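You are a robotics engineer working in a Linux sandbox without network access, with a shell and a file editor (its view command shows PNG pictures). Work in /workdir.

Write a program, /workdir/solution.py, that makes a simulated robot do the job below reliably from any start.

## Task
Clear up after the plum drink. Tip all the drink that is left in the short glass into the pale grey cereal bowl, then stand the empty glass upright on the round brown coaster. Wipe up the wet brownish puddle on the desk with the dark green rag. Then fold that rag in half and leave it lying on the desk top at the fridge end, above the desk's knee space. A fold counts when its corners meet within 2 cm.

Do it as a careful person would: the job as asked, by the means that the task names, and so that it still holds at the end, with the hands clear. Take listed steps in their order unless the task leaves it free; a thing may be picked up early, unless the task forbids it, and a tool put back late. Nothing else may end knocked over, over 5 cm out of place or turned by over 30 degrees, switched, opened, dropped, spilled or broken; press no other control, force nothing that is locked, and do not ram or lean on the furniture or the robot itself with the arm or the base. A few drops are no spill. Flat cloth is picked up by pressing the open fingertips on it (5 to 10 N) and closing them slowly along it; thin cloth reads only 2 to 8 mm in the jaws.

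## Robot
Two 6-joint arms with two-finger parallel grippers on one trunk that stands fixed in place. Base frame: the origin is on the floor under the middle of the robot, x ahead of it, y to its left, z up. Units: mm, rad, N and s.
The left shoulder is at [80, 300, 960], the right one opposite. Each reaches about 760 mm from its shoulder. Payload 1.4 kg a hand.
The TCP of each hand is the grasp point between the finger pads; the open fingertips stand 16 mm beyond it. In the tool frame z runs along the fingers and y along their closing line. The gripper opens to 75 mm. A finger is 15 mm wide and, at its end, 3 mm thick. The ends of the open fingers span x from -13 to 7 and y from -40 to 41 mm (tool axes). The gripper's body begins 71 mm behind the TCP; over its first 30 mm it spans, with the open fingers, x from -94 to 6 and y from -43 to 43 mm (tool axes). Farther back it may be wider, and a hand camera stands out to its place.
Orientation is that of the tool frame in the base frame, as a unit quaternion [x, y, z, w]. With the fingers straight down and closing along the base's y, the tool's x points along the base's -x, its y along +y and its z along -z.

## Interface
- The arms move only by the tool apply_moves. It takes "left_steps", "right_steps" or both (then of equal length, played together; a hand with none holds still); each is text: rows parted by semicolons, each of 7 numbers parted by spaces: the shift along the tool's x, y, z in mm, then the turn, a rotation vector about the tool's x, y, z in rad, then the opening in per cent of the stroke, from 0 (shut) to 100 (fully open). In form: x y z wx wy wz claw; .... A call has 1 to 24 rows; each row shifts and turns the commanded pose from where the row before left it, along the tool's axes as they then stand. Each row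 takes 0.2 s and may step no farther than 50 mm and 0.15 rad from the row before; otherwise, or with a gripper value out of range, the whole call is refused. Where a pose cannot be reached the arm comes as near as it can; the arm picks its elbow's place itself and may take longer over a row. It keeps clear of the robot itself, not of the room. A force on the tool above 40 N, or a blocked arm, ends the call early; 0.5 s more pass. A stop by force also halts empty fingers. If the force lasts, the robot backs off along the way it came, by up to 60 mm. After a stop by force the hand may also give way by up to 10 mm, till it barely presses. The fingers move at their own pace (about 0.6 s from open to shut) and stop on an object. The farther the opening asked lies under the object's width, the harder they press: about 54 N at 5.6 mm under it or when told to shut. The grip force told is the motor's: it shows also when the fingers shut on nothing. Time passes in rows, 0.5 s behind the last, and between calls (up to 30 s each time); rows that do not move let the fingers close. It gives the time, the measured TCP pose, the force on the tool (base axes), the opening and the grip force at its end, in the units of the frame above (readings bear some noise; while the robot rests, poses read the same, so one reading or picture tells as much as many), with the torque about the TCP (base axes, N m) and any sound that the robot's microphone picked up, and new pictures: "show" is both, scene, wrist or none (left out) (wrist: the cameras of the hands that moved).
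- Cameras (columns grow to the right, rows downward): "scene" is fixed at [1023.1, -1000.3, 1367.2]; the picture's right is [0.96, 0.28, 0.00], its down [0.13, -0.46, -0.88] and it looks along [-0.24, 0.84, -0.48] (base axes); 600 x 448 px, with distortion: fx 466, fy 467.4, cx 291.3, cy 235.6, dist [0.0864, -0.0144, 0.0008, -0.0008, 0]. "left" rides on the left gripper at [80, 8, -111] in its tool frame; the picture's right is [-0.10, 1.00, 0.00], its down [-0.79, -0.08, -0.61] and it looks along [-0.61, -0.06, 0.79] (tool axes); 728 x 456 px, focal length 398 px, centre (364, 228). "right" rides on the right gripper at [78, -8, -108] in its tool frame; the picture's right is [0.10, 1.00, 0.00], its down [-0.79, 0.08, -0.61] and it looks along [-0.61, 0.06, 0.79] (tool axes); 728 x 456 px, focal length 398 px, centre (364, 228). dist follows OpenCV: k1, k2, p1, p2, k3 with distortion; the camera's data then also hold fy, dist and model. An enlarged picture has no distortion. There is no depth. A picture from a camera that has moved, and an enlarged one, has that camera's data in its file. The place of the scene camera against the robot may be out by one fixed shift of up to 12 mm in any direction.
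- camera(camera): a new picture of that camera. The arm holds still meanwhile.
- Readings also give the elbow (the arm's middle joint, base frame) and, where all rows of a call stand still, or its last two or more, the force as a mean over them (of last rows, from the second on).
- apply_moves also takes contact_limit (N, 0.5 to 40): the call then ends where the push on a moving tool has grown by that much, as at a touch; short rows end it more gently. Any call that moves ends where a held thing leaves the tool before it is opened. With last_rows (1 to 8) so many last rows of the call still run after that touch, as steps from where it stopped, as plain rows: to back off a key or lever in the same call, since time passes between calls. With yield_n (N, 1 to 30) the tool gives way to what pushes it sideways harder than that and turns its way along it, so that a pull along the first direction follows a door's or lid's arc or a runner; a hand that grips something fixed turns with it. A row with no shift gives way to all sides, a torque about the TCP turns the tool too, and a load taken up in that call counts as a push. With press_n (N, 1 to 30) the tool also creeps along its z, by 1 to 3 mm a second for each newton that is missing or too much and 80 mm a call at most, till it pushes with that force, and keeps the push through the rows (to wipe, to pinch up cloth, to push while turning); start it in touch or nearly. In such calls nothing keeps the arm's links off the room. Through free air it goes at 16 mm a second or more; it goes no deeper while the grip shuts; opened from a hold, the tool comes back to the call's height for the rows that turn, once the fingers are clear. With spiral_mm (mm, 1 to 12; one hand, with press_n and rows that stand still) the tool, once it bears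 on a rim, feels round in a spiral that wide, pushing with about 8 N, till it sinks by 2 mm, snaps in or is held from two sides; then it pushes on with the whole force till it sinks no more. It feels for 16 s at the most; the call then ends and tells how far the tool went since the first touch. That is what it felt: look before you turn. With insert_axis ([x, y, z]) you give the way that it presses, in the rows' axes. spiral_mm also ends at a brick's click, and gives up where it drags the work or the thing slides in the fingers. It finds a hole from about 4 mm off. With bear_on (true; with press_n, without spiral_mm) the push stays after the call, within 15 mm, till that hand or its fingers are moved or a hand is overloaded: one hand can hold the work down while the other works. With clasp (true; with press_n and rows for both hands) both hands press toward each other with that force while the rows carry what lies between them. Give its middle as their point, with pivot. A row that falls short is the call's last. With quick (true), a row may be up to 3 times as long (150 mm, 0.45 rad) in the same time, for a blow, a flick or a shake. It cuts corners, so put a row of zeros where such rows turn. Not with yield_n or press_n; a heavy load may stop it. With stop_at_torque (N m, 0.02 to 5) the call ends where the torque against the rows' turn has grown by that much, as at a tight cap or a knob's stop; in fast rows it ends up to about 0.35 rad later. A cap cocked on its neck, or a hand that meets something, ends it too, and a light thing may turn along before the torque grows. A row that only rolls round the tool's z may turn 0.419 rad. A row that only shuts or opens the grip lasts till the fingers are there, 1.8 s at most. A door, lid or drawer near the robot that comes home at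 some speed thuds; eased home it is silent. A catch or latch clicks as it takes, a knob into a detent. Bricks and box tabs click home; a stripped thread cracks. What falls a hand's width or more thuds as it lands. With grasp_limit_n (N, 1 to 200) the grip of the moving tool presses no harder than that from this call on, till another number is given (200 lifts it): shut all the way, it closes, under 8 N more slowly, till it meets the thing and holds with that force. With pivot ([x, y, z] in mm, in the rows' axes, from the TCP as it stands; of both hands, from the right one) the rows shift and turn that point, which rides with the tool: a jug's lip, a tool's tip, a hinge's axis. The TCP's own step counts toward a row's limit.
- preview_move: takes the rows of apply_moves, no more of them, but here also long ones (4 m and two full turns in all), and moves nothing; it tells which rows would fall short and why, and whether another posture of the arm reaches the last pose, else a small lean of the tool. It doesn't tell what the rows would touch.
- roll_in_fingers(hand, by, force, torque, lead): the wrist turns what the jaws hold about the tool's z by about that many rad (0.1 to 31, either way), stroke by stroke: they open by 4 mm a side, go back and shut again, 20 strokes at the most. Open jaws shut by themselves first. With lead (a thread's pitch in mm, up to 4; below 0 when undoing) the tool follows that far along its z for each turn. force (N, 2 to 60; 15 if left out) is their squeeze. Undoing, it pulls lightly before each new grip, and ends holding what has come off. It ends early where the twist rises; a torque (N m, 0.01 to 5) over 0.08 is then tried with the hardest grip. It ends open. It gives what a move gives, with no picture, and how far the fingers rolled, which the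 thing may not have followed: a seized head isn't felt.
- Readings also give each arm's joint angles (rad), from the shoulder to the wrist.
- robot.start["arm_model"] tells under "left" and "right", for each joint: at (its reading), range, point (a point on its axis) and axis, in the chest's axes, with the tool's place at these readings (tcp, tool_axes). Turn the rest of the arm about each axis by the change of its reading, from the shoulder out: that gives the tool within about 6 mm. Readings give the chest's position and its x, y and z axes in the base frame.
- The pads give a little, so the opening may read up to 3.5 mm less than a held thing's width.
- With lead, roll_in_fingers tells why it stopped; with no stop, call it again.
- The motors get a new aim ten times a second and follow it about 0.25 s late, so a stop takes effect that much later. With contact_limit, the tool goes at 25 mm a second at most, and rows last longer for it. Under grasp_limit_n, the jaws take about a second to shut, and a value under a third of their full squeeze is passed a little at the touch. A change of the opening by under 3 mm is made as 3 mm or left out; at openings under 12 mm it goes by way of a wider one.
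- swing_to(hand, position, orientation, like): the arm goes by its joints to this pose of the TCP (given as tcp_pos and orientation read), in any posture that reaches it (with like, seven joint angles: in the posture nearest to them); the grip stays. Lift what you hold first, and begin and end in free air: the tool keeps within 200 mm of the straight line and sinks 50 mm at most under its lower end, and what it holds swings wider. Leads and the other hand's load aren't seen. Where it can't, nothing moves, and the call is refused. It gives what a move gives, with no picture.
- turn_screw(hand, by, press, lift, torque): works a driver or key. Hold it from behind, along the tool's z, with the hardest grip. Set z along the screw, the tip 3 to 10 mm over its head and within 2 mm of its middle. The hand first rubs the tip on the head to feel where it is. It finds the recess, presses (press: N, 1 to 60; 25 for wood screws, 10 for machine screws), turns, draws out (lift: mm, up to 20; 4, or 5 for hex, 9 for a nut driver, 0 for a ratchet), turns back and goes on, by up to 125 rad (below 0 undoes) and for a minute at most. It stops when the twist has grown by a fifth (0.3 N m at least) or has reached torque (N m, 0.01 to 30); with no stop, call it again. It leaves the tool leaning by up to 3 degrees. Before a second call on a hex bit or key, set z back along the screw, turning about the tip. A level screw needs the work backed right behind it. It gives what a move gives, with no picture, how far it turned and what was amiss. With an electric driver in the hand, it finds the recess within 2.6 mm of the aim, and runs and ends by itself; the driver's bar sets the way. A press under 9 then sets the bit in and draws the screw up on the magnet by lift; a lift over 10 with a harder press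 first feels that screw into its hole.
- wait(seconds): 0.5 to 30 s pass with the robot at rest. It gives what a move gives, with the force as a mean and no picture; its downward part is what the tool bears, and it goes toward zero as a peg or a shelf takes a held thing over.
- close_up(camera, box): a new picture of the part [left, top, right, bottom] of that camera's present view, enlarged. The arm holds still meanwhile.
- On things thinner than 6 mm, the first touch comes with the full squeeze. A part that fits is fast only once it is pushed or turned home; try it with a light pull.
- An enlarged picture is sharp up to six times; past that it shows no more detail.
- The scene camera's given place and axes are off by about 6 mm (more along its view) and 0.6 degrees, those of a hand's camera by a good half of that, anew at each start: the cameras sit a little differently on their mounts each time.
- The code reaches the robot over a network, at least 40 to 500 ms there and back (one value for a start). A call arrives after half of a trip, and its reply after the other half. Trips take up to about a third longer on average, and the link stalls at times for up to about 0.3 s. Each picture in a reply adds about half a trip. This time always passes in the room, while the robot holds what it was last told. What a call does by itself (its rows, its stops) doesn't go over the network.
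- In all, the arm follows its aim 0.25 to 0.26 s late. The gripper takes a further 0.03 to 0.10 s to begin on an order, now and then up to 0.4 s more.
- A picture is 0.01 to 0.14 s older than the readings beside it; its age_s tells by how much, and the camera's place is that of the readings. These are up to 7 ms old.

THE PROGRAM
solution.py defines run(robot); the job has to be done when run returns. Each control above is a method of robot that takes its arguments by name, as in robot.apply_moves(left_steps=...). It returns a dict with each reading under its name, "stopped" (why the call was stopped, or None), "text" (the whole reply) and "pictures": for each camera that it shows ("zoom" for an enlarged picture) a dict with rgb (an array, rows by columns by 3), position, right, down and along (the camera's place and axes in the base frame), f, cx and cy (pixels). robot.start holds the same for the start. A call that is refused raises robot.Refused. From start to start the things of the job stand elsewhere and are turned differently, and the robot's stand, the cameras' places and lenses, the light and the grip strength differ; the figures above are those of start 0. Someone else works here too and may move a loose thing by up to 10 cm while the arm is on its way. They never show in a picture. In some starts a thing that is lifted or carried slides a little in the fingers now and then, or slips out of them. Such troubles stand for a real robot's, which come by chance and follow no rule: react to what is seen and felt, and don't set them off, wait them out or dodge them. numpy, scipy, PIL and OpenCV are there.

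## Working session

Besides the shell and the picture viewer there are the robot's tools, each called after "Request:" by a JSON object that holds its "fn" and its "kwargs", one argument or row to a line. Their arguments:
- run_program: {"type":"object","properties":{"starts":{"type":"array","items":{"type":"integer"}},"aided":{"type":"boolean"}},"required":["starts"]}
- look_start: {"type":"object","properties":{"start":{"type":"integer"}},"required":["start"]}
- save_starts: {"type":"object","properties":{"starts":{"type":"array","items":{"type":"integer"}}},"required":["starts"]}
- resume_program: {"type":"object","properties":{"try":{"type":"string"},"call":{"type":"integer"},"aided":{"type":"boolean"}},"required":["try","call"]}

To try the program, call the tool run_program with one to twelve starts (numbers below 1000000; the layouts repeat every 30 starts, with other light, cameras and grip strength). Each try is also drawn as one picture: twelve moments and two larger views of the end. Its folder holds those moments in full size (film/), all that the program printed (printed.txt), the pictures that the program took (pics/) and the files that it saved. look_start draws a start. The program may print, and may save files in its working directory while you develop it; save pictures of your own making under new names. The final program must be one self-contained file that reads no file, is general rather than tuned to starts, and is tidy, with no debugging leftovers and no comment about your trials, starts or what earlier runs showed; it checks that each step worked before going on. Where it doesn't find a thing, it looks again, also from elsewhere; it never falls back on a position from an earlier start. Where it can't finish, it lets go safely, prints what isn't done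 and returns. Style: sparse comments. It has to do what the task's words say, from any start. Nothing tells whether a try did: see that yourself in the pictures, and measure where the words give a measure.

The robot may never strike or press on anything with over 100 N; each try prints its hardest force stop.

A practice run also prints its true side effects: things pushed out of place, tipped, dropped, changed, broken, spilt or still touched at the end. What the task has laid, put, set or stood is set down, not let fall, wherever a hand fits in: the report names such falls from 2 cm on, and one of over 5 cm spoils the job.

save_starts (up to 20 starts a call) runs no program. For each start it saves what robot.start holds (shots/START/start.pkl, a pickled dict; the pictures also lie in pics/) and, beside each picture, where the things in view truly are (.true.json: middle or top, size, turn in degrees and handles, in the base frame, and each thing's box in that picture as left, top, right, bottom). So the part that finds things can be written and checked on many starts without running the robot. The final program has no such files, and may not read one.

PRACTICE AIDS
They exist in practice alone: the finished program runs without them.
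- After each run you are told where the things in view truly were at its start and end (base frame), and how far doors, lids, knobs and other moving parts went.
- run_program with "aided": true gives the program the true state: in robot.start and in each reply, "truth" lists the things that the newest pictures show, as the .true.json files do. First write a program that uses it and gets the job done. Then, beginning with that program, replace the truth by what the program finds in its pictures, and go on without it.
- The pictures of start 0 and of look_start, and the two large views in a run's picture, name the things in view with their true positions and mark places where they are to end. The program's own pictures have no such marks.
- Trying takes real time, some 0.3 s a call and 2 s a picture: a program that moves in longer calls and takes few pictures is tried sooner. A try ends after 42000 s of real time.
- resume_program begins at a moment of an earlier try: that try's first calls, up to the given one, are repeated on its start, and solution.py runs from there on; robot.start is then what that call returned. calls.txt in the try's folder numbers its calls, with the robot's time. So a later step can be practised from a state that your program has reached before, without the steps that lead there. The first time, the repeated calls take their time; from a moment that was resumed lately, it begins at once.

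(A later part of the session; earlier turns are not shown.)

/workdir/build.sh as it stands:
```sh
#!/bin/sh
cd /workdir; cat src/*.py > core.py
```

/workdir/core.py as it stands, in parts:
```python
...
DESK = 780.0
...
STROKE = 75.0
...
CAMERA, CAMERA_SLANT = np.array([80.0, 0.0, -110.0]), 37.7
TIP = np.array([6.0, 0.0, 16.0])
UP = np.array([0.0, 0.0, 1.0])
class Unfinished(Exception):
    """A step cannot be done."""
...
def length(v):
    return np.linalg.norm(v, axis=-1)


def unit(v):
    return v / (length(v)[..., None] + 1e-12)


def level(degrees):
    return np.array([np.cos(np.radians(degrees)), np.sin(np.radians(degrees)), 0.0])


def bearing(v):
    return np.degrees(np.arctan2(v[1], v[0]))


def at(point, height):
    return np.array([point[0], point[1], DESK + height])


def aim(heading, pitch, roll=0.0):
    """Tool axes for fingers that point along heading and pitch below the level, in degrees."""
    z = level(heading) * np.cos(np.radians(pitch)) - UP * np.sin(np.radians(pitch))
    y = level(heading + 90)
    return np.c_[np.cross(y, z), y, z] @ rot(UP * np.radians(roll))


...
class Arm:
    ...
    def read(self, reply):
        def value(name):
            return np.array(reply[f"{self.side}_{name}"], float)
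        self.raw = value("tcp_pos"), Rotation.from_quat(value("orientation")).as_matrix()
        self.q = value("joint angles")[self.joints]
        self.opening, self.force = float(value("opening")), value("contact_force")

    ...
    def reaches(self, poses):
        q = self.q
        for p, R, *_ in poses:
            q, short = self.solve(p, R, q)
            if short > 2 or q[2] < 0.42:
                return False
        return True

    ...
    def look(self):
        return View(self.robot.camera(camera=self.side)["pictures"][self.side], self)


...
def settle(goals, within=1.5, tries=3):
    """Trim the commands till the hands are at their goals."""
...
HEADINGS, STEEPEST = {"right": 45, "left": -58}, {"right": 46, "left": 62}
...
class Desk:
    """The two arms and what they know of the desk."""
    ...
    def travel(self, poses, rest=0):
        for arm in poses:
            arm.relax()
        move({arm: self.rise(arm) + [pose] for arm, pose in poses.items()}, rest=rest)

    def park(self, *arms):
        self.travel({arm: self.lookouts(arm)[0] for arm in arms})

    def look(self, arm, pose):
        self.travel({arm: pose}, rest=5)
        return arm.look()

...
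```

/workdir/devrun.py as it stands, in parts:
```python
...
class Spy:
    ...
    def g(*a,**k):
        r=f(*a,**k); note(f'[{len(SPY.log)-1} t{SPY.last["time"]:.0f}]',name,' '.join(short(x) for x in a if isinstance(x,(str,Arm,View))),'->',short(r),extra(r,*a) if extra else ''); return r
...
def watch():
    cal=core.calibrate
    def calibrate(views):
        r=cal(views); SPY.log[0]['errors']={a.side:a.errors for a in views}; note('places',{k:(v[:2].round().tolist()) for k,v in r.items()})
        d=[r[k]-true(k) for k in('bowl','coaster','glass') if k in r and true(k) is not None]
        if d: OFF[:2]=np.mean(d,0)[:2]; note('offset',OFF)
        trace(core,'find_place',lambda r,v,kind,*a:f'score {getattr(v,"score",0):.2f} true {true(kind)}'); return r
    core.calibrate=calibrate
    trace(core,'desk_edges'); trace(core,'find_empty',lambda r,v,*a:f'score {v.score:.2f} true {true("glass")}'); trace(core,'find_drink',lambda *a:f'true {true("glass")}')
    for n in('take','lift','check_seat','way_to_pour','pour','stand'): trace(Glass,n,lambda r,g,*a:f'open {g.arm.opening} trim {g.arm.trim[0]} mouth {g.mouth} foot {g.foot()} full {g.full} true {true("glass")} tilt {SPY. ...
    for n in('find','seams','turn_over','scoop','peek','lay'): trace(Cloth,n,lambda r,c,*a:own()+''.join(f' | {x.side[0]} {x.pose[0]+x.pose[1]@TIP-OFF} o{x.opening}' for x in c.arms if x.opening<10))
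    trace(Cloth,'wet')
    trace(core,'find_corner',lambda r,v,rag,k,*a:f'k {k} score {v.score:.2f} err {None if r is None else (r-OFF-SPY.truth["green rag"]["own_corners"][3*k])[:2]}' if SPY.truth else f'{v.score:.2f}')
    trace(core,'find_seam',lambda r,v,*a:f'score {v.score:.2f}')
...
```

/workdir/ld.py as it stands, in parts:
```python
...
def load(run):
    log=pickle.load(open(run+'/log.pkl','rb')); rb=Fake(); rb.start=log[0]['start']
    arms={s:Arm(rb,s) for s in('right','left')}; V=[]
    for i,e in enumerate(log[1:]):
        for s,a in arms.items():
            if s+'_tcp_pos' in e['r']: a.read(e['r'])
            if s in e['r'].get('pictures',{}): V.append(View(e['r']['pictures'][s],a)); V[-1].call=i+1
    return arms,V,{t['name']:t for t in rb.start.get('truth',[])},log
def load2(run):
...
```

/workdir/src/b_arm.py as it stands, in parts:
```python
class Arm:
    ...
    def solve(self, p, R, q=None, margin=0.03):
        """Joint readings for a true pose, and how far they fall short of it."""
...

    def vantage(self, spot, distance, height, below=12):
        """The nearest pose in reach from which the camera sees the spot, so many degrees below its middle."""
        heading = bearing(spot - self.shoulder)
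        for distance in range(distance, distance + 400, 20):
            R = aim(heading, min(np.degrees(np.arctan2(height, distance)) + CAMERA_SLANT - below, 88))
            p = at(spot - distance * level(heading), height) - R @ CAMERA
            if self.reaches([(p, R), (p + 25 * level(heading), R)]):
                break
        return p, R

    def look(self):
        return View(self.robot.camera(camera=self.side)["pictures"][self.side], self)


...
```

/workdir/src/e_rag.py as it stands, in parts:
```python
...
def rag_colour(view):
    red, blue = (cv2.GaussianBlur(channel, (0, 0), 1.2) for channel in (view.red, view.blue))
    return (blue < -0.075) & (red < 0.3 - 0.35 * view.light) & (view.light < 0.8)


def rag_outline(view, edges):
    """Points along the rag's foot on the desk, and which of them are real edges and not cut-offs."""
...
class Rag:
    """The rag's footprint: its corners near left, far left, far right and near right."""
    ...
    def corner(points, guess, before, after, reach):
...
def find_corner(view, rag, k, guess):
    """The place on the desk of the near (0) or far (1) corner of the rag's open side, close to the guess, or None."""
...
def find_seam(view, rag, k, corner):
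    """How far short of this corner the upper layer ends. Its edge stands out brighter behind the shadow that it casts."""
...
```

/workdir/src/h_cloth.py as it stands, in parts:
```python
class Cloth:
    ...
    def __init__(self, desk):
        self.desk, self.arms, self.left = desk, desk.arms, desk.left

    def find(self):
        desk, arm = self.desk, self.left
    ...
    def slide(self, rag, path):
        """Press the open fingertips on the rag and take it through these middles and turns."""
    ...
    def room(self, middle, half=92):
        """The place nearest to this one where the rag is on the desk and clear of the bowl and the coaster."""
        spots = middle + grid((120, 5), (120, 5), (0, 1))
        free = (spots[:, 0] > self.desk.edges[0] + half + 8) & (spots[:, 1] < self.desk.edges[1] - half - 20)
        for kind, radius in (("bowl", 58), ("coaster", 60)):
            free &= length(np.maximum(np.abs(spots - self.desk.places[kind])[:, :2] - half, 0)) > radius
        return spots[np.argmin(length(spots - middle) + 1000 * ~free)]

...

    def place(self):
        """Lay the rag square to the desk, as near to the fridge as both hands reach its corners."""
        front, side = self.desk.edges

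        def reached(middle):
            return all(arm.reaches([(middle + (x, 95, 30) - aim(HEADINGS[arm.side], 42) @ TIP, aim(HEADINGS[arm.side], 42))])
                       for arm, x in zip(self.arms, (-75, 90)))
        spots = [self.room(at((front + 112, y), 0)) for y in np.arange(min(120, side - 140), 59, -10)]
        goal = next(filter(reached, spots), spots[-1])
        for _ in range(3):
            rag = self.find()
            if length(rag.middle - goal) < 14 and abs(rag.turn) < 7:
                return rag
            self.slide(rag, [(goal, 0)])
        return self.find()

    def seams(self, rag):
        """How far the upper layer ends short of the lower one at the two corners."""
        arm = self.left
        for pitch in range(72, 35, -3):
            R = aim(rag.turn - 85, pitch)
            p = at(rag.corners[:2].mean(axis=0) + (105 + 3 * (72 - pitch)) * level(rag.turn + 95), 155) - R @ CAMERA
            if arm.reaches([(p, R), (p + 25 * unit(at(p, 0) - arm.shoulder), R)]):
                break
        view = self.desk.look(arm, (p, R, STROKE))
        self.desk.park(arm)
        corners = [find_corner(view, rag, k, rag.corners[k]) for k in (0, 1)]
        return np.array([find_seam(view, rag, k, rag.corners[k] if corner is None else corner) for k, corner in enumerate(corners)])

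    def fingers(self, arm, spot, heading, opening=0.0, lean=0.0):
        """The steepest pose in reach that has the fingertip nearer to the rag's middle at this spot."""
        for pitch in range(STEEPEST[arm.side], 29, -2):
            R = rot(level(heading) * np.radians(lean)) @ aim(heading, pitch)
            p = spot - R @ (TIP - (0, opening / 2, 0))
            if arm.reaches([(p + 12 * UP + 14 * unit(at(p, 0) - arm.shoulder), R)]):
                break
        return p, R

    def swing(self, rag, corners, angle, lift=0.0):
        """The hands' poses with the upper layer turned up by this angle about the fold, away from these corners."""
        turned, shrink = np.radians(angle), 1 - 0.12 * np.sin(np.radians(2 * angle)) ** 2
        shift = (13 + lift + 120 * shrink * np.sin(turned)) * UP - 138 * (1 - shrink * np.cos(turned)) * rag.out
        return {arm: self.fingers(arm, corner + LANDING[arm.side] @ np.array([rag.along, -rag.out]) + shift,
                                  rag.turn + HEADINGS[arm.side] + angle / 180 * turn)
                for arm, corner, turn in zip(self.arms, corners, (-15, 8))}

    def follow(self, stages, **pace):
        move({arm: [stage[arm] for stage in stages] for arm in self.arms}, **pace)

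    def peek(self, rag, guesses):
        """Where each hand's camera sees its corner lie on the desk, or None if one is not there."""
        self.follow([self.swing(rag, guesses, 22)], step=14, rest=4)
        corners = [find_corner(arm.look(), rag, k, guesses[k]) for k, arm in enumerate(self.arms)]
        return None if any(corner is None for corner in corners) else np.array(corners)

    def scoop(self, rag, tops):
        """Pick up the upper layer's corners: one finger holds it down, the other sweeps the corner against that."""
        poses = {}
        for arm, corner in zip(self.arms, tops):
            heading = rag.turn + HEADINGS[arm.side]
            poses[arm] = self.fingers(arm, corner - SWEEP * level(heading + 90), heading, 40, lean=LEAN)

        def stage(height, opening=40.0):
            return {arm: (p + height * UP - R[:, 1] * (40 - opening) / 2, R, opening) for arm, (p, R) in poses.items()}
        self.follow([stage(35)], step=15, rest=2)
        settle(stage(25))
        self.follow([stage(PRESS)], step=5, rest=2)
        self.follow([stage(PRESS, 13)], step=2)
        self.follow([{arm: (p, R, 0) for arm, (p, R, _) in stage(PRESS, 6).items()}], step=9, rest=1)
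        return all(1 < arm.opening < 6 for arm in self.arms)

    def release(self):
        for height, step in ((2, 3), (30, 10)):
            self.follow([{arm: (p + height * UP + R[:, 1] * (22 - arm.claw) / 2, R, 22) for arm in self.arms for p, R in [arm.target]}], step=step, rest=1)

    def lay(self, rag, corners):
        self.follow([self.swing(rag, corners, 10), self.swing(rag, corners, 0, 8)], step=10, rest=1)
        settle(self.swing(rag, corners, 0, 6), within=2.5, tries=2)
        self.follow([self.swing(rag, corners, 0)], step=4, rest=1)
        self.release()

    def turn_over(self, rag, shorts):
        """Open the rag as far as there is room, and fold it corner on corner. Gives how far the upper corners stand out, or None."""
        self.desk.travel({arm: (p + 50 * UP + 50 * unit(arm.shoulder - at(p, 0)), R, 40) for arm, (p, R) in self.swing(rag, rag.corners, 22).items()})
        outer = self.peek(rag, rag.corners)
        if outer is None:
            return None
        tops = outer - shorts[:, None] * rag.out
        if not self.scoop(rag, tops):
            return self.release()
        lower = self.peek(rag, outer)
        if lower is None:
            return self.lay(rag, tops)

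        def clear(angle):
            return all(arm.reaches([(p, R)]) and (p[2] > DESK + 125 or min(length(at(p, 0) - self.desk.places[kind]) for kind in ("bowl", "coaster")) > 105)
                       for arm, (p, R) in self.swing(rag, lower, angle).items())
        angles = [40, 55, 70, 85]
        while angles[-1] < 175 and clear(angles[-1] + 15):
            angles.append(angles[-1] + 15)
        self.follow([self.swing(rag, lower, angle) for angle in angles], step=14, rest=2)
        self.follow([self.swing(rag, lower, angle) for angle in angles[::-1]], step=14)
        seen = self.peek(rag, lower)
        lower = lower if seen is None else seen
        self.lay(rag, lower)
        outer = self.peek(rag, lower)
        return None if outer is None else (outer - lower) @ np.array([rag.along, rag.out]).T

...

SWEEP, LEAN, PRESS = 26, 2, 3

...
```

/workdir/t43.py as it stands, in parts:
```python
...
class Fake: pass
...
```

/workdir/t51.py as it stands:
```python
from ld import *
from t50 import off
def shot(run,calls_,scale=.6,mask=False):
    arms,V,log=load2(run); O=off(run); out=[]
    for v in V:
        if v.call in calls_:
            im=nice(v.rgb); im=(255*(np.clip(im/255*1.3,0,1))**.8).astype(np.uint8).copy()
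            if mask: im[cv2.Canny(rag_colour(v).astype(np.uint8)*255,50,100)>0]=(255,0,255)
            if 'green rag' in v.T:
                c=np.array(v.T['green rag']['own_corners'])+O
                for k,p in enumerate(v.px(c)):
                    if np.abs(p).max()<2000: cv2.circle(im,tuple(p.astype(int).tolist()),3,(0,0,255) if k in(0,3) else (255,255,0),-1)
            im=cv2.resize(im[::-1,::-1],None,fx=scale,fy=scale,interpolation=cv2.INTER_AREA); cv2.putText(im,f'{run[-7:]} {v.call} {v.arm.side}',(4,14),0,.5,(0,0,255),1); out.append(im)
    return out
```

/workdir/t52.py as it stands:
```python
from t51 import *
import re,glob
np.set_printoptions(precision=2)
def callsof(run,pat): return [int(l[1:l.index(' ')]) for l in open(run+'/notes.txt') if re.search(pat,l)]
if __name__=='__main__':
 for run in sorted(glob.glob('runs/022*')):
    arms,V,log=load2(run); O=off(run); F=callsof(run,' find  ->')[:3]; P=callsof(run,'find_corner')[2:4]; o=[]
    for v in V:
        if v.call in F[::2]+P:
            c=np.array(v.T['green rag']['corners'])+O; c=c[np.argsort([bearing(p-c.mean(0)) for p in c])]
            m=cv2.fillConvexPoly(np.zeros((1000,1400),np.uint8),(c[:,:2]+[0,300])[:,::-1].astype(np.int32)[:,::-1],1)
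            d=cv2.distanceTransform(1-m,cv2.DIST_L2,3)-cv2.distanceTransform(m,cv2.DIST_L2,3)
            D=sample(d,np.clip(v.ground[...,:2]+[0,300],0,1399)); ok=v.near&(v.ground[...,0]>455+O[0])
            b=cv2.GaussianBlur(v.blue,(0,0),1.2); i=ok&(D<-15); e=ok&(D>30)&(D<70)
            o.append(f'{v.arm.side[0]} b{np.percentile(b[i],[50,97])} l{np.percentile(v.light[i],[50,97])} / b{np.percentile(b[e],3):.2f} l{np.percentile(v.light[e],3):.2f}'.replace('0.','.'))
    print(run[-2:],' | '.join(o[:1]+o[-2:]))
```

```bash
cd /workdir && python3 - <<'E'
s=open('src/e_rag.py').read()
s=s.replace('''    return (blue < -0.075) & (red < 0.3 - 0.35 * view.light) & (view.light < 0.8)
''','''    olive = (blue < -0.075) & (red < 0.3 - 0.35 * view.light) & (view.light < 0.8)
    typical = blue[olive & view.near & (view.light > 0.2) & (red < 0)]
    return olive & (blue < 0.5 * np.median(typical)) if len(typical) else olive
''')
open('src/e_rag.py','w').write(s)

s=open('src/h_cloth.py').read()
a=s.index('    def place(self):'); b=s.index('    def fingers(self')
s=s[:a]+'''    def place(self):
        """Lay the rag as near to the fridge, and as square to the desk, as lets both hands reach its corners."""
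        def reached(middle, turn):
            return all(arm.reaches([(middle + way * level(turn) + 90 * level(turn + 90) + 50 * UP - R @ TIP, R)])
                       for arm, way in zip(self.arms, (-70, 90)) for R in [aim(turn + HEADINGS[arm.side], 43)])
        front, side = self.desk.edges
        spots = [(self.room(at((front + half + 20, y), 0), half), turn)
                 for turn, half in ((0, 92), (12, 106)) for y in np.arange(min(120, side - 140), 69, -10)]
        middle, turn = next((spot for spot in spots if reached(*spot)), spots[-1])
        for _ in range(3):
            rag = self.find()
            if length(rag.middle - middle) < 14 and abs(rag.turn - turn) < 6:
                return rag
            self.slide(rag, [(middle, turn + 2)])
        return self.find()

    def seams(self, rag):
        """How far the upper layer ends short of the lower one at the two corners."""
        arm = self.left
        for heading in rag.turn + np.arange(-85, -40, 5):
            R = aim(heading, 71)
            p = at(rag.corners[:2].mean(axis=0) - 125 * level(heading), 160) - R @ CAMERA
            if arm.reaches([(p + 20 * unit(at(p, 0) - arm.shoulder), R), (p, aim(heading, 75))]):
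                break
        view = self.desk.look(arm, (p, R, STROKE))
        corners = [find_corner(view, rag, k, rag.corners[k]) for k in (0, 1)]
        return np.array([find_seam(view, rag, k, rag.corners[k] if corner is None else corner) for k, corner in enumerate(corners)])

'''+s[b:]
a=s.index('    def peek(self'); b=s.index('    def scoop(self')
s=s[:a]+'''    def peek(self, rag, guesses):
        """Where each hand's camera sees its corner lie on the desk, or None if one is not there."""
        stage = self.swing(rag, guesses, 10, 10)
        self.follow([stage], step=14, rest=1)
        settle(stage, within=5, tries=1)
        self.follow([stage], rest=2)
        corners = [find_corner(arm.look(), rag, k, guesses[k] + self.overshoot[k]) for k, arm in enumerate(self.arms)]
        return None if any(corner is None for corner in corners) else corners - self.overshoot

'''+s[b:]
a=s.index('    def turn_over(self'); b=s.index('SWEEP, LEAN')
s=s[:a]+'''    def pick_up(self, rag, shorts):
        """Lift the upper layer alone by its two corners. Gives the corners of the lower one, or None."""
        self.desk.travel({arm: (p + 90 * UP + 50 * unit(arm.shoulder - at(p, 0)), R, 40) for arm, (p, R) in self.swing(rag, rag.corners, 0).items()})
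        self.overshoot = np.zeros((2, 3))
        outer = self.peek(rag, rag.corners)
        if outer is None:
            return None
        # From so low down the cameras tell directions well, and distances less well than the view from above.
        ways = np.array([level(rag.turn + HEADINGS[arm.side]) for arm in self.arms])
        self.overshoot = 0.7 * ways * np.sum((outer - rag.corners[:2]) * ways, axis=1, keepdims=True)
        outer = outer - self.overshoot
        tops = outer - shorts[:, None] * rag.out
        if not self.scoop(rag, tops):
            return self.release()
        lower = self.peek(rag, outer)
        return self.lay(rag, tops) if lower is None else lower

    def turn_over(self, rag, lower):
        """Open the rag as far as there is room and fold it corner on corner. Gives the place of the lower corners."""
        def clear(angle):
            things = np.array([self.desk.places[kind] for kind in ("bowl", "coaster")])
            return all(arm.reaches([(p, R)]) and (p[2] > DESK + 125 or length(at(p, 0) - things).min() > 105)
                       for arm, (p, R) in self.swing(rag, lower, angle).items())
        angles = [25, 40, 55, 70, 85]
        while angles[-1] < 175 and clear(angles[-1] + 15):
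            angles.append(angles[-1] + 15)
        self.follow([self.swing(rag, lower, angle) for angle in angles], step=14, rest=2)
        self.follow([self.swing(rag, lower, angle) for angle in angles[::-1]], step=14)
        seen = self.peek(rag, lower)
        lower = lower if seen is None else seen
        self.lay(rag, lower)
        return lower

    def gap(self, rag, lower):
        """How far apart the corners lie at the most."""
        outer = self.peek(rag, lower)
        self.desk.park(*self.arms)
        rag = self.find()
        beyond = (rag.corners[:2] if outer is None else outer) - lower
        aside = max(-beyond[0] @ rag.along, beyond[1] @ rag.along, 0)
        return np.hypot(aside, max(*(beyond @ rag.out), *self.seams(rag)))

    def fold(self):
        for _ in range(3):
            rag = self.place()
            lower = self.pick_up(rag, self.seams(rag))
            done = lower is not None and self.gap(rag, self.turn_over(rag, lower)) < 18
            self.desk.park(*self.arms)
            if done:
                return
        raise Unfinished("the rag's corners do not meet")


'''+s[b:]
s=s.replace("        self.desk, self.arms, self.left = desk, desk.arms, desk.left\n","        self.desk, self.arms, self.left = desk, desk.arms, desk.left\n        self.overshoot = np.zeros((2, 3))\n")
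s=s.replace("self.follow([self.swing(rag, corners, 10), self.swing(rag, corners, 0, 8)], step=10, rest=1)","self.follow([self.swing(rag, corners, 0, 8)], step=10, rest=1)")
open('src/h_cloth.py','w').write(s)
s=open('devrun.py').read()
s=s.replace("('find','seams','turn_over','scoop','peek','lay')","('find','seams','gap','scoop','peek','lay')")
open('devrun.py','w').write(s)
E
./build.sh; python3 - <<'E'
from t52 import *
np.set_printoptions(precision=0)
for run in sorted(glob.glob('runs/022*')):
    arms,V,log=load2(run); O=off(run); F=callsof(run,' find  ->'); o=[]
    e=[float(x) for x in re.search(r'desk_edges  -> \((.*?)\)',open(run+'/notes.txt').read()).group(1).split(',')]
    for v in V:
        if v.call in F[:3]:
            p,r=rag_outline(v,e); g=Rag(p[r]); c=np.array(v.T['green rag']['own_corners'])+O
            o.append(str((g.corners[:2]-c[[0,3]])[:,:2].ravel()))
    print(run[-2:],*o)
rb=Fake(); rb.start=pickle.load(open('shots/13/start.pkl','rb')); d=Desk(rb); arm=d.left
for mid,turn in(((555,210),0),((560,215),-6),((595,180),12),((610,200),0)):
        for heading in turn + np.arange(-85, -40, 5):
            R = aim(heading, 71)
            p = at(at(mid,0) - 125 * level(heading), 160) - R @ CAMERA
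            if arm.reaches([(p + 20 * unit(at(p, 0) - arm.shoulder), R), (p, aim(heading, 75))]):
                print(mid,heading-turn); break
E
```

```text
11 [ 1.  4. -5.  3.] [ 1.  4.  1. 11.] [1. 4. 0. 4.]
13 [-1.  1. -2.  3.] [-1.  3. -5. 10.] [-1.  4. -5.  2.]
14 [ 0.  2. -0.  5.] [ 1.  4. -1. 10.] [ 0.  3. -6.  3.]
16 [ 0.  3. -0.  8.] [-0.  2. -0. 10.] [ 1.  2. -3.  9.]
20 [-3.  9. -3. 10.] [-2. 10. -2. 16.] [-2.  9. -2.  9.]
21 [-0.  5. -1.  7.] [-0.  7. -3. 14.] [-1.  6. -3.  7.]
t6 [-0.  3. -1.  5.] [-1.  4. -1. 11.] [-0.  4.  1.  4.]
t8 [-4.  1. -4.  3.] [-4.  3. -4. 10.] [-4.  2. -3.  2.]
(555, 210) -85
(560, 215) -75
```

```bash
cd /workdir && python3 - <<'E'
s=open('src/b_arm.py').read()
if 'heading=None' not in s:
    s=s.replace("def vantage(self, spot, distance, height, below=12):","def vantage(self, spot, distance, height, below=12, heading=None):")
    s=s.replace("        heading = bearing(spot - self.shoulder)\n        for distance","        heading = bearing(spot - self.shoulder) if heading is None else heading\n        for distance")
    s=s.replace("(p + 25 * level(heading), R)]):","(p + 25 * unit(at(p, 0) - self.shoulder), R)]):")
open('src/b_arm.py','w').write(s)
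s=open('src/h_cloth.py').read()
a=s.index("        arm = self.left\n        for heading in rag.turn"); b=s.index("        corners = [find_corner(view, rag, k, rag.corners[k])")
s=s[:a]+'''        pose = self.left.vantage(rag.corners[:2].mean(axis=0), 130, 160, below=19, heading=rag.turn - 70)
        view = self.desk.look(self.left, (*pose, STROKE))
'''+s[b:]
open('src/h_cloth.py','w').write(s)
E
./build.sh; python3 - <<'E'
from ld import *
np.set_printoptions(precision=1)
rb=Fake(); rb.start=pickle.load(open('shots/13/start.pkl','rb')); d=Desk(rb); arm=d.left
for mid,turn in(((555,210),0),((560,215),-6),((595,180),12),((610,200),0),((610,200),-6)):
    p,R=arm.vantage(at(mid,0),130,160,19,turn-70); print(mid,p,np.degrees(np.arcsin(-R[2,2])),arm.solve(p,R))
E
```

```text
(555, 210) [549.3 225.7 864.8] 69.60614111377049 (array([ 0.1,  0.9,  1. ,  1.1,  1.3, -1.1]), np.float64(0.001838427550154254))
(560, 215) [556.  231.2 864.8] 69.60614111377049 (array([ 0.1,  0.9,  0.9,  1.2,  1.2, -1.2]), np.float64(0.00016078941017843537))
(595, 180) [569.7 220.4 880.5] 61.96429541107162 (array([ 0.1,  0.8,  1. ,  0.9,  1.2, -0.9]), np.float64(0.000257911470112988))
(610, 200) [482.1 551.4 939.8] 36.11797079220284 (array([-0.8,  1.1,  0.5,  1.4,  0.7, -2. ]), np.float64(171.38132340863822))
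(610, 200) [519.5 562.9 939.8] 36.11797079220284 (array([-0.7,  1.2,  0.2,  1.5,  0.7, -2. ]), np.float64(120.0240506909668))
```

```bash
cd /workdir && python3 - <<'E'
s=open('src/b_arm.py').read()
a=s.index("    def vantage("); b=s.index("    def look(self)")
s=s[:a]+'''    def vantage(self, spot, nearest, height, below=12, facing=None):
        """The nearest pose in reach from which the camera sees the spot, so many degrees below its middle."""
        straight = bearing(spot - self.shoulder)
        for distance in range(nearest, nearest + 400, 20):
            heading = straight if facing is None else np.interp(distance - nearest, (0, 160), (facing, straight))
            R = aim(heading, min(np.degrees(np.arctan2(height, distance)) + CAMERA_SLANT - below, 88))
            p = at(spot - distance * level(heading), height) - R @ CAMERA
            if self.reaches([(p, R), (p + 25 * unit(at(p, 0) - self.shoulder), R)]):
                break
        return p, R

'''+s[b:]
open('src/b_arm.py','w').write(s)
E
sed -i 's/heading=rag.turn - 70/facing=rag.turn - 75/' src/h_cloth.py; ./build.sh; python3 - <<'E'
from ld import *
np.set_printoptions(precision=1)
rb=Fake(); rb.start=pickle.load(open('shots/13/start.pkl','rb')); d=Desk(rb); arm=d.left
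for mid,turn in(((555,210),0),((560,215),-6),((595,180),12),((610,200),0),((610,200),-6)):
    p,R=arm.vantage(at(mid,0),130,160,19,turn-75); print(mid,p,round(bearing(R[:,2])),np.degrees(np.arcsin(-R[2,2])).round(),arm.solve(p,R)[0])
E
```

```text
(555, 210) [550.7 226.1 864.8] -75 70.0 [ 0.1  0.9  1.   1.1  1.2 -1.2]
(560, 215) [550.3 245.1 873. ] -72 66.0 [ 0.1  0.9  1.   1.1  1.2 -1.2]
(595, 180) [577.6 206.4 873. ] -57 66.0 [ 0.1  0.9  0.9  1.   1.3 -0.8]
(610, 200) [569.1 250.  887.4] -51 59.0 [ 0.   0.8  1.2  0.8  1.2 -0.8]
(610, 200) [572.5 252.6 887.4] -54 59.0 [ 0.   0.8  1.1  0.9  1.1 -0.9]
```

Request:
{"fn": "run_program", "kwargs": {
  "starts": [6,8,11,13,14,16,20,21],
  "aided": true
}}

```text
start 6: the program ran to its end; ended at 247 s after 135 calls; force stops 0; side effects: none; picture: runs/023_start6/film.png
truly, at the start (base frame, mm): short glass middle [718.0, -252.0, 816.0], turned -54.0 degrees; cereal bowl middle [765.0, -57.0, 814.0], turned 131.0 degrees; coaster middle [567.0, -263.0, 783.0], turned -50.0 degrees; green rag middle [553.0, 209.0, 787.0], its own corners [[446.0, 281.0, 783.0], [449.0, 266.0, 790.0], [626.0, 300.0, 790.0], [625.0, 303.0, 783.0]], 53% lying open; desk top fridge end top [790.0, -90.0, 780.0], turned -90.0 degrees; wide desk drawer middle [652.0, -76.0, 670.0], slid to 0.0 (shut 0.0, open 340.0)
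truly, at the end (base frame, mm): short glass middle [718.0, -252.0, 816.0], turned -54.0 degrees; cereal bowl middle [765.0, -57.0, 814.0], turned 131.0 degrees; coaster middle [567.0, -263.0, 783.0], turned -50.0 degrees; green rag middle [565.0, 128.0, 787.0], its own corners [[472.0, 213.0, 783.0], [473.0, 196.0, 790.0], [647.0, 208.0, 794.0], [647.0, 211.0, 784.0]], 53% lying open; desk top fridge end top [790.0, -90.0, 780.0], turned -90.0 degrees
truly, parts that move: wide desk drawer slides from 0 (shut) to 340 (open) mm: 0 at the start, 0 to 0 on the way, 0 at the end; top desk drawer slides from 0 (shut) to 340 (open) mm: 0 at the start, 0 to 0 on the way, 0 at the end; chair seat turns from 0 (shut) to 360 (open) degrees: 0 at the start, 0 to 0 on the way, 0 at the end
CRASH n or core.run)(SPY)
         ~~~~~~~~~~~~~~~~~~^^^^^
  File "solution.py", line 4, in main
    desk=core.Desk(robot); desk.survey(); c=core.Cloth(desk); c.wipe(); c.fold()
                                                                        ~~~~~~^^
  File "/workdir/core.py", line 1120, in fold
    raise Unfinished("the rag's corners do not meet")
core.Unfinished: the rag's corners do not meet

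start 8: the program ran to its end; ended at 207 s after 101 calls; force stops 0; side effects: none; picture: runs/023_start8/film.png
truly, at the start (base frame, mm): short glass middle [806.0, -302.0, 816.0], turned 132.0 degrees; cereal bowl middle [800.0, -113.0, 814.0], turned 151.0 degrees; coaster middle [560.0, -284.0, 783.0], turned 13.0 degrees; green rag middle [553.0, 209.0, 787.0], its own corners [[446.0, 281.0, 783.0], [449.0, 266.0, 790.0], [626.0, 300.0, 790.0], [625.0, 303.0, 783.0]], 53% lying open; wide desk drawer middle [652.0, -76.0, 670.0], slid to 0.0 (shut 0.0, open 340.0)
truly, at the end (base frame, mm): short glass middle [806.0, -302.0, 816.0], turned 132.0 degrees; cereal bowl middle [800.0, -113.0, 814.0], turned 151.0 degrees; coaster middle [560.0, -284.0, 783.0], turned 13.0 degrees; green rag middle [564.0, 130.0, 787.0], its own corners [[469.0, 210.0, 783.0], [475.0, 204.0, 790.0], [649.0, 211.0, 794.0], [648.0, 209.0, 784.0]], 52% lying open
truly, parts that move: wide desk drawer slides from 0 (shut) to 340 (open) mm: 0 at the start, 0 to 0 on the way, 0 at the end; chair seat turns from 0 (shut) to 360 (open) degrees: 0 at the start, 0 to 0 on the way, 0 at the end

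start 11: the program ran to its end; ended at 169 s after 93 calls; force stops 0; side effects: none; picture: runs/023_start11/film.png
truly, at the start (base frame, mm): short glass middle [738.0, -303.0, 816.0], turned 145.0 degrees; cereal bowl middle [684.0, -95.0, 814.0], turned 95.0 degrees; coaster middle [574.0, -360.0, 783.0], turned -21.0 degrees; green rag middle [553.0, 209.0, 787.0], its own corners [[446.0, 281.0, 783.0], [449.0, 266.0, 790.0], [626.0, 300.0, 790.0], [625.0, 303.0, 783.0]], 53% lying open; desk top fridge end top [790.0, -90.0, 780.0], turned -90.0 degrees; wide desk drawer middle [652.0, -76.0, 670.0], slid to 0.0 (shut 0.0, open 340.0)
truly, at the end (base frame, mm): short glass middle [738.0, -303.0, 816.0], turned 145.0 degrees; cereal bowl middle [684.0, -95.0, 814.0], turned 95.0 degrees; coaster middle [574.0, -360.0, 783.0], turned -21.0 degrees; green rag middle [560.0, 140.0, 787.0], its own corners [[466.0, 217.0, 783.0], [474.0, 222.0, 789.0], [650.0, 218.0, 795.0], [645.0, 216.0, 784.0]], 52% lying open; desk top fridge end top [790.0, -90.0, 780.0], turned -90.0 degrees
truly, parts that move: wide desk drawer slides from 0 (shut) to 340 (open) mm: 0 at the start, 0 to 0 on the way, 0 at the end; chair seat turns from 0 (shut) to 360 (open) degrees: 0 at the start, 0 to 0 on the way, 0 at the end

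start 13: the program ran to its end; ended at 228 s after 126 calls; force stops 0; side effects: none; picture: runs/023_start13/film.png
truly, at the start (base frame, mm): short glass middle [732.0, -284.0, 816.0], turned -122.0 degrees; cereal bowl middle [758.0, -107.0, 814.0], turned 30.0 degrees; coaster middle [579.0, -323.0, 783.0], turned 106.0 degrees; green rag middle [603.0, 209.0, 787.0], its own corners [[496.0, 281.0, 783.0], [499.0, 266.0, 790.0], [676.0, 300.0, 790.0], [675.0, 303.0, 783.0]], 53% lying open; desk top fridge end top [840.0, -90.0, 780.0], turned -90.0 degrees; wide desk drawer middle [702.0, -76.0, 670.0], slid to 0.0 (shut 0.0, open 340.0)
truly, at the end (base frame, mm): short glass middle [732.0, -284.0, 816.0], turned -122.0 degrees; cereal bowl middle [758.0, -107.0, 814.0], turned 30.0 degrees; coaster middle [579.0, -323.0, 783.0], turned 106.0 degrees; green rag middle [620.0, 114.0, 787.0], its own corners [[525.0, 188.0, 783.0], [533.0, 195.0, 788.0], [709.0, 193.0, 796.0], [703.0, 192.0, 784.0]], 51% lying open; desk top fridge end top [840.0, -90.0, 780.0], turned -90.0 degrees
truly, parts that move: wide desk drawer slides from 0 (shut) to 340 (open) mm: 0 at the start, 0 to 0 on the way, 0 at the end; chair seat turns from 0 (shut) to 360 (open) degrees: 0 at the start, 0 to 0 on the way, 0 at the end

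start 14: the program ran to its end; ended at 129 s after 62 calls; force stops 0; side effects: rag is still touched; picture: runs/023_start14/film.png
truly, at the start (base frame, mm): short glass middle [682.0, -360.0, 816.0], turned -132.0 degrees; cereal bowl middle [776.0, -148.0, 814.0], turned 93.0 degrees; coaster middle [541.0, -362.0, 783.0], turned -101.0 degrees; green rag middle [553.0, 209.0, 787.0], its own corners [[446.0, 281.0, 783.0], [449.0, 266.0, 790.0], [626.0, 300.0, 790.0], [625.0, 303.0, 783.0]], 53% lying open; desk top fridge end top [790.0, -90.0, 780.0], turned -90.0 degrees; wide desk drawer middle [652.0, -76.0, 670.0], slid to 0.0 (shut 0.0, open 340.0)
truly, at the end (base frame, mm): short glass middle [682.0, -360.0, 816.0], turned -132.0 degrees; cereal bowl middle [776.0, -148.0, 814.0], turned 93.0 degrees; coaster middle [541.0, -362.0, 783.0], turned -101.0 degrees; green rag middle [565.0, 131.0, 787.0], its own corners [[475.0, 218.0, 783.0], [476.0, 204.0, 790.0], [630.0, 195.0, 809.0], [651.0, 212.0, 784.0]], 53% lying open; desk top fridge end top [790.0, -90.0, 780.0], turned -90.0 degrees; wide desk drawer middle [652.0, -76.0, 670.0], slid to 0.0 (shut 0.0, open 340.0); chair seat middle [549.0, -18.0, 461.0], turned to 0.0 degrees (shut 0.0, open 360.0)
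truly, parts that move: wide desk drawer slides from 0 (shut) to 340 (open) mm: 0 at the start, 0 to 0 on the way, 0 at the end; top desk drawer slides from 0 (shut) to 340 (open) mm: 0 at the start, 0 to 0 on the way, 0 at the end; chair seat turns from 0 (shut) to 360 (open) degrees: 0 at the start, 0 to 0 on the way, 0 at the end
CRASH le "/workdir/core.py", line 1033, in follow
    move({arm: [stage[arm] for stage in stages] for arm in self.arms}, **pace)
    ~~~~^^^^^^^^^^^^^^^^^^^^^^^^^^^^^^^^^^^^^^^^^^^^^^^^^^^^^^^^^^^^^^^^^^^^^^
  File "/workdir/core.py", line 220, in move
    raise Interrupted(stopped)
core.Interrupted: stopped in row 5 (right hand): the held thing left the tool; the commanded pose is now the measured one

start 16: the program ran to its end; ended at 245 s after 129 calls; force stops 0; side effects: none; picture: runs/023_start16/film.png
truly, at the start (base frame, mm): short glass middle [726.0, -208.0, 816.0], turned -177.0 degrees; cereal bowl middle [736.0, 3.0, 814.0], turned -106.0 degrees; coaster middle [510.0, -160.0, 783.0], turned 147.0 degrees; green rag middle [553.0, 259.0, 787.0], its own corners [[446.0, 331.0, 783.0], [449.0, 316.0, 790.0], [626.0, 350.0, 790.0], [625.0, 353.0, 783.0]], 53% lying open; desk top fridge end top [790.0, -40.0, 780.0], turned -90.0 degrees; wide desk drawer middle [652.0, -26.0, 670.0], slid to 0.0 (shut 0.0, open 340.0)
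truly, at the end (base frame, mm): short glass middle [726.0, -208.0, 816.0], turned -177.0 degrees; cereal bowl middle [736.0, 3.0, 814.0], turned -106.0 degrees; coaster middle [510.0, -160.0, 783.0], turned 147.0 degrees; green rag middle [566.0, 136.0, 787.0], its own corners [[474.0, 217.0, 783.0], [487.0, 209.0, 789.0], [657.0, 214.0, 795.0], [653.0, 209.0, 783.0]], 52% lying open; desk top fridge end top [790.0, -40.0, 780.0], turned -90.0 degrees
truly, parts that move: wide desk drawer slides from 0 (shut) to 340 (open) mm: 0 at the start, 0 to 0 on the way, 0 at the end; top desk drawer slides from 0 (shut) to 340 (open) mm: 0 at the start, 0 to 0 on the way, 0 at the end; chair seat turns from 0 (shut) to 360 (open) degrees: 0 at the start, 0 to 0 on the way, 0 at the end

start 20: the program ran to its end; ended at 226 s after 128 calls; force stops 0; side effects: none; picture: runs/023_start20/film.png
truly, at the start (base frame, mm): short glass middle [742.0, -269.0, 816.0], turned -5.0 degrees; cereal bowl middle [761.0, -111.0, 814.0], turned -118.0 degrees; coaster middle [531.0, -271.0, 783.0], turned 91.0 degrees; green rag middle [553.0, 159.0, 787.0], its own corners [[446.0, 231.0, 783.0], [449.0, 216.0, 790.0], [626.0, 250.0, 790.0], [625.0, 253.0, 783.0]], 53% lying open; desk top fridge end top [790.0, -140.0, 780.0], turned -90.0 degrees; wide desk drawer middle [652.0, -126.0, 670.0], slid to 0.0 (shut 0.0, open 340.0)
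truly, at the end (base frame, mm): short glass middle [742.0, -269.0, 816.0], turned -5.0 degrees; cereal bowl middle [761.0, -111.0, 814.0], turned -118.0 degrees; coaster middle [531.0, -271.0, 783.0], turned 91.0 degrees; green rag middle [568.0, 126.0, 787.0], its own corners [[469.0, 206.0, 783.0], [472.0, 190.0, 790.0], [647.0, 211.0, 792.0], [646.0, 212.0, 784.0]], 53% lying open; desk top fridge end top [790.0, -140.0, 780.0], turned -90.0 degrees
truly, parts that move: wide desk drawer slides from 0 (shut) to 340 (open) mm: 0 at the start, 0 to 0 on the way, 0 at the end; chair seat turns from 0 (shut) to 360 (open) degrees: 0 at the start, 0 to 0 on the way, 0 at the end
CRASH n or core.run)(SPY)
         ~~~~~~~~~~~~~~~~~~^^^^^
  File "solution.py", line 4, in main
    desk=core.Desk(robot); desk.survey(); c=core.Cloth(desk); c.wipe(); c.fold()
                                                                        ~~~~~~^^
  File "/workdir/core.py", line 1120, in fold
    raise Unfinished("the rag's corners do not meet")
core.Unfinished: the rag's corners do not meet

start 21: the program ran to its end; ended at 289 s after 138 calls; force stops 0; side effects: none; picture: runs/023_start21/film.png
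truly, at the start (base frame, mm): short glass middle [663.0, -280.0, 816.0], turned -119.0 degrees; cereal bowl middle [731.0, -104.0, 814.0], turned 102.0 degrees; coaster middle [503.0, -271.0, 783.0], turned 105.0 degrees; green rag middle [553.0, 209.0, 787.0], its own corners [[446.0, 281.0, 783.0], [449.0, 266.0, 790.0], [626.0, 300.0, 790.0], [625.0, 303.0, 783.0]], 53% lying open; desk top fridge end top [790.0, -90.0, 780.0], turned -90.0 degrees; wide desk drawer middle [652.0, -76.0, 670.0], slid to 0.0 (shut 0.0, open 340.0)
truly, at the end (base frame, mm): short glass middle [663.0, -280.0, 816.0], turned -119.0 degrees; cereal bowl middle [731.0, -104.0, 814.0], turned 102.0 degrees; coaster middle [503.0, -271.0, 783.0], turned 105.0 degrees; green rag middle [567.0, 120.0, 787.0], its own corners [[472.0, 203.0, 783.0], [475.0, 189.0, 790.0], [647.0, 202.0, 795.0], [646.0, 204.0, 784.0]], 52% lying open; desk top fridge end top [790.0, -90.0, 780.0], turned -90.0 degrees
truly, parts that move: wide desk drawer slides from 0 (shut) to 340 (open) mm: 0 at the start, 0 to 0 on the way, 0 at the end; chair seat turns from 0 (shut) to 360 (open) degrees: 0 at the start, 0 to 0 on the way, 0 at the end
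CRASH n or core.run)(SPY)
         ~~~~~~~~~~~~~~~~~~^^^^^
  File "solution.py", line 4, in main
    desk=core.Desk(robot); desk.survey(); c=core.Cloth(desk); c.wipe(); c.fold()
                                                                        ~~~~~~^^
  File "/workdir/core.py", line 1120, in fold
    raise Unfinished("the rag's corners do not meet")
core.Unfinished: the rag's corners do not meet
```

```bash
cd /workdir && cat > t53.py <<'E'
from t52 import *
np.set_printoptions(precision=0)
def states(run):
    log=pickle.load(open(run+'/log.pkl','rb')); rb=Fake(); rb.start=log[0]['start']; arms=[Arm(rb,s) for s in('right','left')]; S=[None]; c=None; O=off(run)
    for a in arms: a.errors=log[0]['errors'][a.side]
    for e in log[1:]:
        r=e['r']
        for a in arms:
            if a.side+'_tcp_pos' in r: a.read(r)
        for t in r.get('truth') or []:
            if t['name']=='green rag': c=np.array(t['own_corners'])+O
        S.append((c,[(a.pose,a.opening,a.force) for a in arms]))
    return S
def scoops(run,sides=(0,1)):
    S=states(run)
    for i in callsof(run,' scoop '):
      line=f'{run[-2:]} {i:3d}'
      for k in sides:
        c0=S[i-4][0][1+k]; o=''
        for j in(i-2,i):
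            (p,R),op,F=S[j][1][k]; h=level(bearing(R[:,2])); l=np.cross(UP,h)
            inner=p+R@(TIP-(0,op/2,0)); outer=p+R@(TIP+(0,op/2,0)); d=inner-c0
            o+=f' ({d@h:3.0f},{d@l:3.0f},z{inner[2]-780:2.0f}/{outer[2]-780:2.0f})'
        line+=f' | {"rl"[k]} p{np.degrees(np.arcsin(-R[2,2])):.0f}{o} Fz{S[i-2][1][k][2][2]:4.1f} o{op:3.1f} mv{(S[i][0][1+k]-c0)@np.c_[h,l]}'
      print(line)
if __name__=='__main__':
  for p in sys.argv[1:]:
    for run in sorted(glob.glob(f'runs/{p}*')): scoops(run)
E
python3 t53.py 020 022 023
```

```text
t0 122 | r p45 ( -0,-30,z11/13) (  4,-26,z10/11) Fz 2.9 o4.6 mv[  8. -19.] | l p50 ( -6,-24,z10/12) ( -3,-19,z 6/ 7) Fz 1.7 o4.3 mv[  1. -20.]
13 112 | r p40 (  1,-31,z11/12) (  4,-28,z10/10) Fz 2.9 o3.7 mv[  8. -19.] | l p43 ( -5,-32,z 8/ 9) ( -4,-27,z 8/ 8) Fz 1.9 o4.4 mv[  2. -24.]
t2 129 | r p43 (  5,-26,z14/16) ( 11,-22,z14/14) Fz 3.5 o4.6 mv[ 11. -18.] | l p50 ( -1,-21,z11/13) (  2,-12,z10/10) Fz 2.1 o4.6 mv[  1. -11.]
t3 108 | r p44 (  1,-29,z13/14) (  6,-25,z12/12) Fz 1.4 o4.2 mv[  7. -13.] | l p51 (  1,-21,z 9/11) (  4,-14,z 6/ 6) Fz 1.7 o4.2 mv[  2. -11.]
t7 111 | r p44 (  5,-31,z11/12) ( 10,-28,z11/11) Fz 1.9 o4.9 mv[ 10. -20.] | l p56 ( -6,-24,z10/11) ( -4,-16,z 8/ 8) Fz 2.4 o4.2 mv[ -0. -14.]
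11  60 | r p45 ( 12,-23,z15/17) ( 15,-19,z15/15) Fz 1.4 o2.2 mv[  8. -17.] | l p57 ( -4,-20,z 6/ 7) ( -2,-11,z 6/ 6) Fz 1.9 o4.0 mv[  1. -12.]
13  62 | r p36 (-41, -2,z 4/ 5) (-39,  4,z 4/ 4) Fz 0.6 o0.0 mv[ 4. -1.] | l p31 (-40,-82,z11/ 9) (-43,-72,z11/11) Fz 2.0 o3.6 mv[-13. -13.]
14  60 | r p43 ( 20,-12,z12/14) ( 23, -5,z 7/ 7) Fz 1.8 o0.0 mv[ 7. -8.] | l p48 (  3,-17,z 9/11) (  8, -8,z 9/ 9) Fz 3.6 o3.5 mv[ 4. -6.]
16  70 | r p39 ( 22,-15,z11/13) ( 30, -9,z10/10) Fz 3.5 o0.8 mv[14.  5.] | l p50 (  5,-21,z 7/ 8) (  7,-13,z 6/ 6) Fz 2.9 o3.4 mv[ 1. -9.]
20  59 | r p44 (  5,-25,z12/13) (  9,-21,z10/11) Fz 1.1 o3.9 mv[  6. -19.] | l p53 (  4,-16,z14/16) (  5,-11,z15/15) Fz 1.0 o2.1 mv[ 2. -9.]
21  68 | r p42 ( 23,-13,z12/14) ( 26, -3,z 8/ 8) Fz 3.3 o0.0 mv[11. -6.] | l p50 (  3,-19,z11/12) (  6,-10,z10/10) Fz 3.5 o2.2 mv[ 5. -6.]
t6  59 | r p44 (  9,-31,z12/14) ( 16,-26,z12/12) Fz 2.7 o4.2 mv[  8. -19.] | l p52 ( 16,-29,z11/12) ( 18,-22,z10/10) Fz 1.6 o3.1 mv[  3. -16.]
t8  61 | r p40 ( 26,-10,z12/14) ( 32, -3,z11/11) Fz 3.0 o0.0 mv[10.  2.] | l p50 ( -6,-16,z15/17) ( -3, -7,z12/13) Fz 0.4 o3.2 mv[ 1. -6.]
11  60 | r p44 (  6,-24,z14/16) ( 11,-22,z14/14) Fz 2.8 o4.2 mv[  7. -19.] | l p55 ( -3,-18,z 7/ 8) ( -1,-10,z 5/ 5) Fz 2.4 o3.7 mv[  1. -12.]
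13  76 | r p44 (  4,-30,z20/22) (  5,-25,z19/19) Fz 1.0 o0.0 mv[18. -3.] | l p44 ( -3,-14,z 9/10) ( -1, -6,z 9/ 9) Fz 2.5 o3.2 mv[ 4. -7.]
13  96 | r p44 ( -2,-31,z11/13) (  1,-29,z13/13) Fz 1.3 o4.1 mv[  6. -21.] | l p38 (  3,-11,z 9/11) (  4, -6,z 9/ 9) Fz 2.2 o3.5 mv[ 4. -8.]
14  61 | r p45 (  3,-27,z20/21) (  2,-22,z13/13) Fz 1.2 o1.1 mv[  4. -12.] | l p50 ( -2,-17,z11/12) (  2,-10,z 9/ 9) Fz 1.4 o3.5 mv[ 3. -9.]
16  70 | r p44 (  5,-28,z24/25) (  4,-24,z16/16) Fz 2.8 o0.0 mv[ 9. -4.] | l p52 (  0,-19,z 7/ 8) (  4,-10,z 6/ 6) Fz 2.6 o3.6 mv[ 3. -8.]
16  94 | r p44 (  5,-26,z13/15) (  8,-22,z12/12) Fz 2.1 o4.2 mv[  5. -19.] | l p52 ( -2,-18,z 8/ 9) (  2,-12,z 7/ 7) Fz 3.2 o3.4 mv[ -1. -10.]
20  60 | r p45 (  1,-27,z20/21) (  1,-24,z16/16) Fz 0.6 o0.8 mv[11.  0.] | l p59 ( -7,-17,z12/14) ( -6,-11,z 9/10) Fz-0.3 o3.9 mv[ 1. -9.]
20  92 | r p44 (  2,-27,z22/23) (  2,-23,z20/20) Fz 1.5 o0.0 mv[ 8. -0.] | l p61 ( -4,-19,z 8/ 9) ( -2,-11,z 9/10) Fz 0.6 o4.4 mv[ 0. -9.]
20 125 | r p45 (  6,-25,z19/21) (  5,-20,z16/16) Fz 1.6 o0.0 mv[ 6. -1.] | l p59 ( -3,-18,z 9/11) ( -2,-11,z10/10) Fz 1.2 o2.6 mv[ -2. -10.]
21  70 | r p45 (  2,-25,z18/20) (  2,-20,z14/14) Fz 1.7 o0.0 mv[18. -4.] | l p54 ( -7,-20,z11/12) ( -2,-10,z10/10) Fz 3.6 o2.2 mv[ 4. -6.]
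21 102 | r p44 (  9,-24,z22/24) (  9,-17,z21/21) Fz 1.5 o0.0 mv[10. -1.] | l p54 ( -1,-24,z12/14) (  4,-14,z11/11) Fz 3.4 o3.5 mv[ 3. -9.]
21 135 | r p45 (  7,-29,z23/24) (  6,-26,z20/20) Fz 1.9 o0.0 mv[13. -2.] | l p56 (  0,-19,z12/14) (  4, -9,z12/12) Fz 2.3 o3.4 mv[ 3. -4.]
t6  68 | r p44 (  5,-29,z24/26) (  5,-25,z21/21) Fz 1.8 o0.0 mv[14.  1.] | l p57 (  1,-21,z10/12) (  4,-13,z10/11) Fz 1.0 o3.6 mv[ 2. -9.]
t6 100 | r p44 (  8,-26,z20/21) (  9,-21,z17/17) Fz 1.0 o0.0 mv[ 4. -7.] | l p56 (  2,-21,z10/12) (  4,-11,z 9/ 9) Fz 1.8 o3.4 mv[ 1. -7.]
t6 132 | r p44 (  7,-30,z22/23) (  7,-24,z20/20) Fz 0.9 o0.0 mv[16. -2.] | l p58 ( -4,-22,z 9/10) (  0,-14,z 8/ 9) Fz 2.5 o2.8 mv[  3. -10.]
t8  66 | r p44 (  3,-22,z17/18) (  6,-18,z16/16) Fz 2.2 o4.5 mv[  4. -17.] | l p51 (  4,-19,z12/14) (  8,-11,z12/12) Fz 3.3 o2.6 mv[  5. -10.]
```

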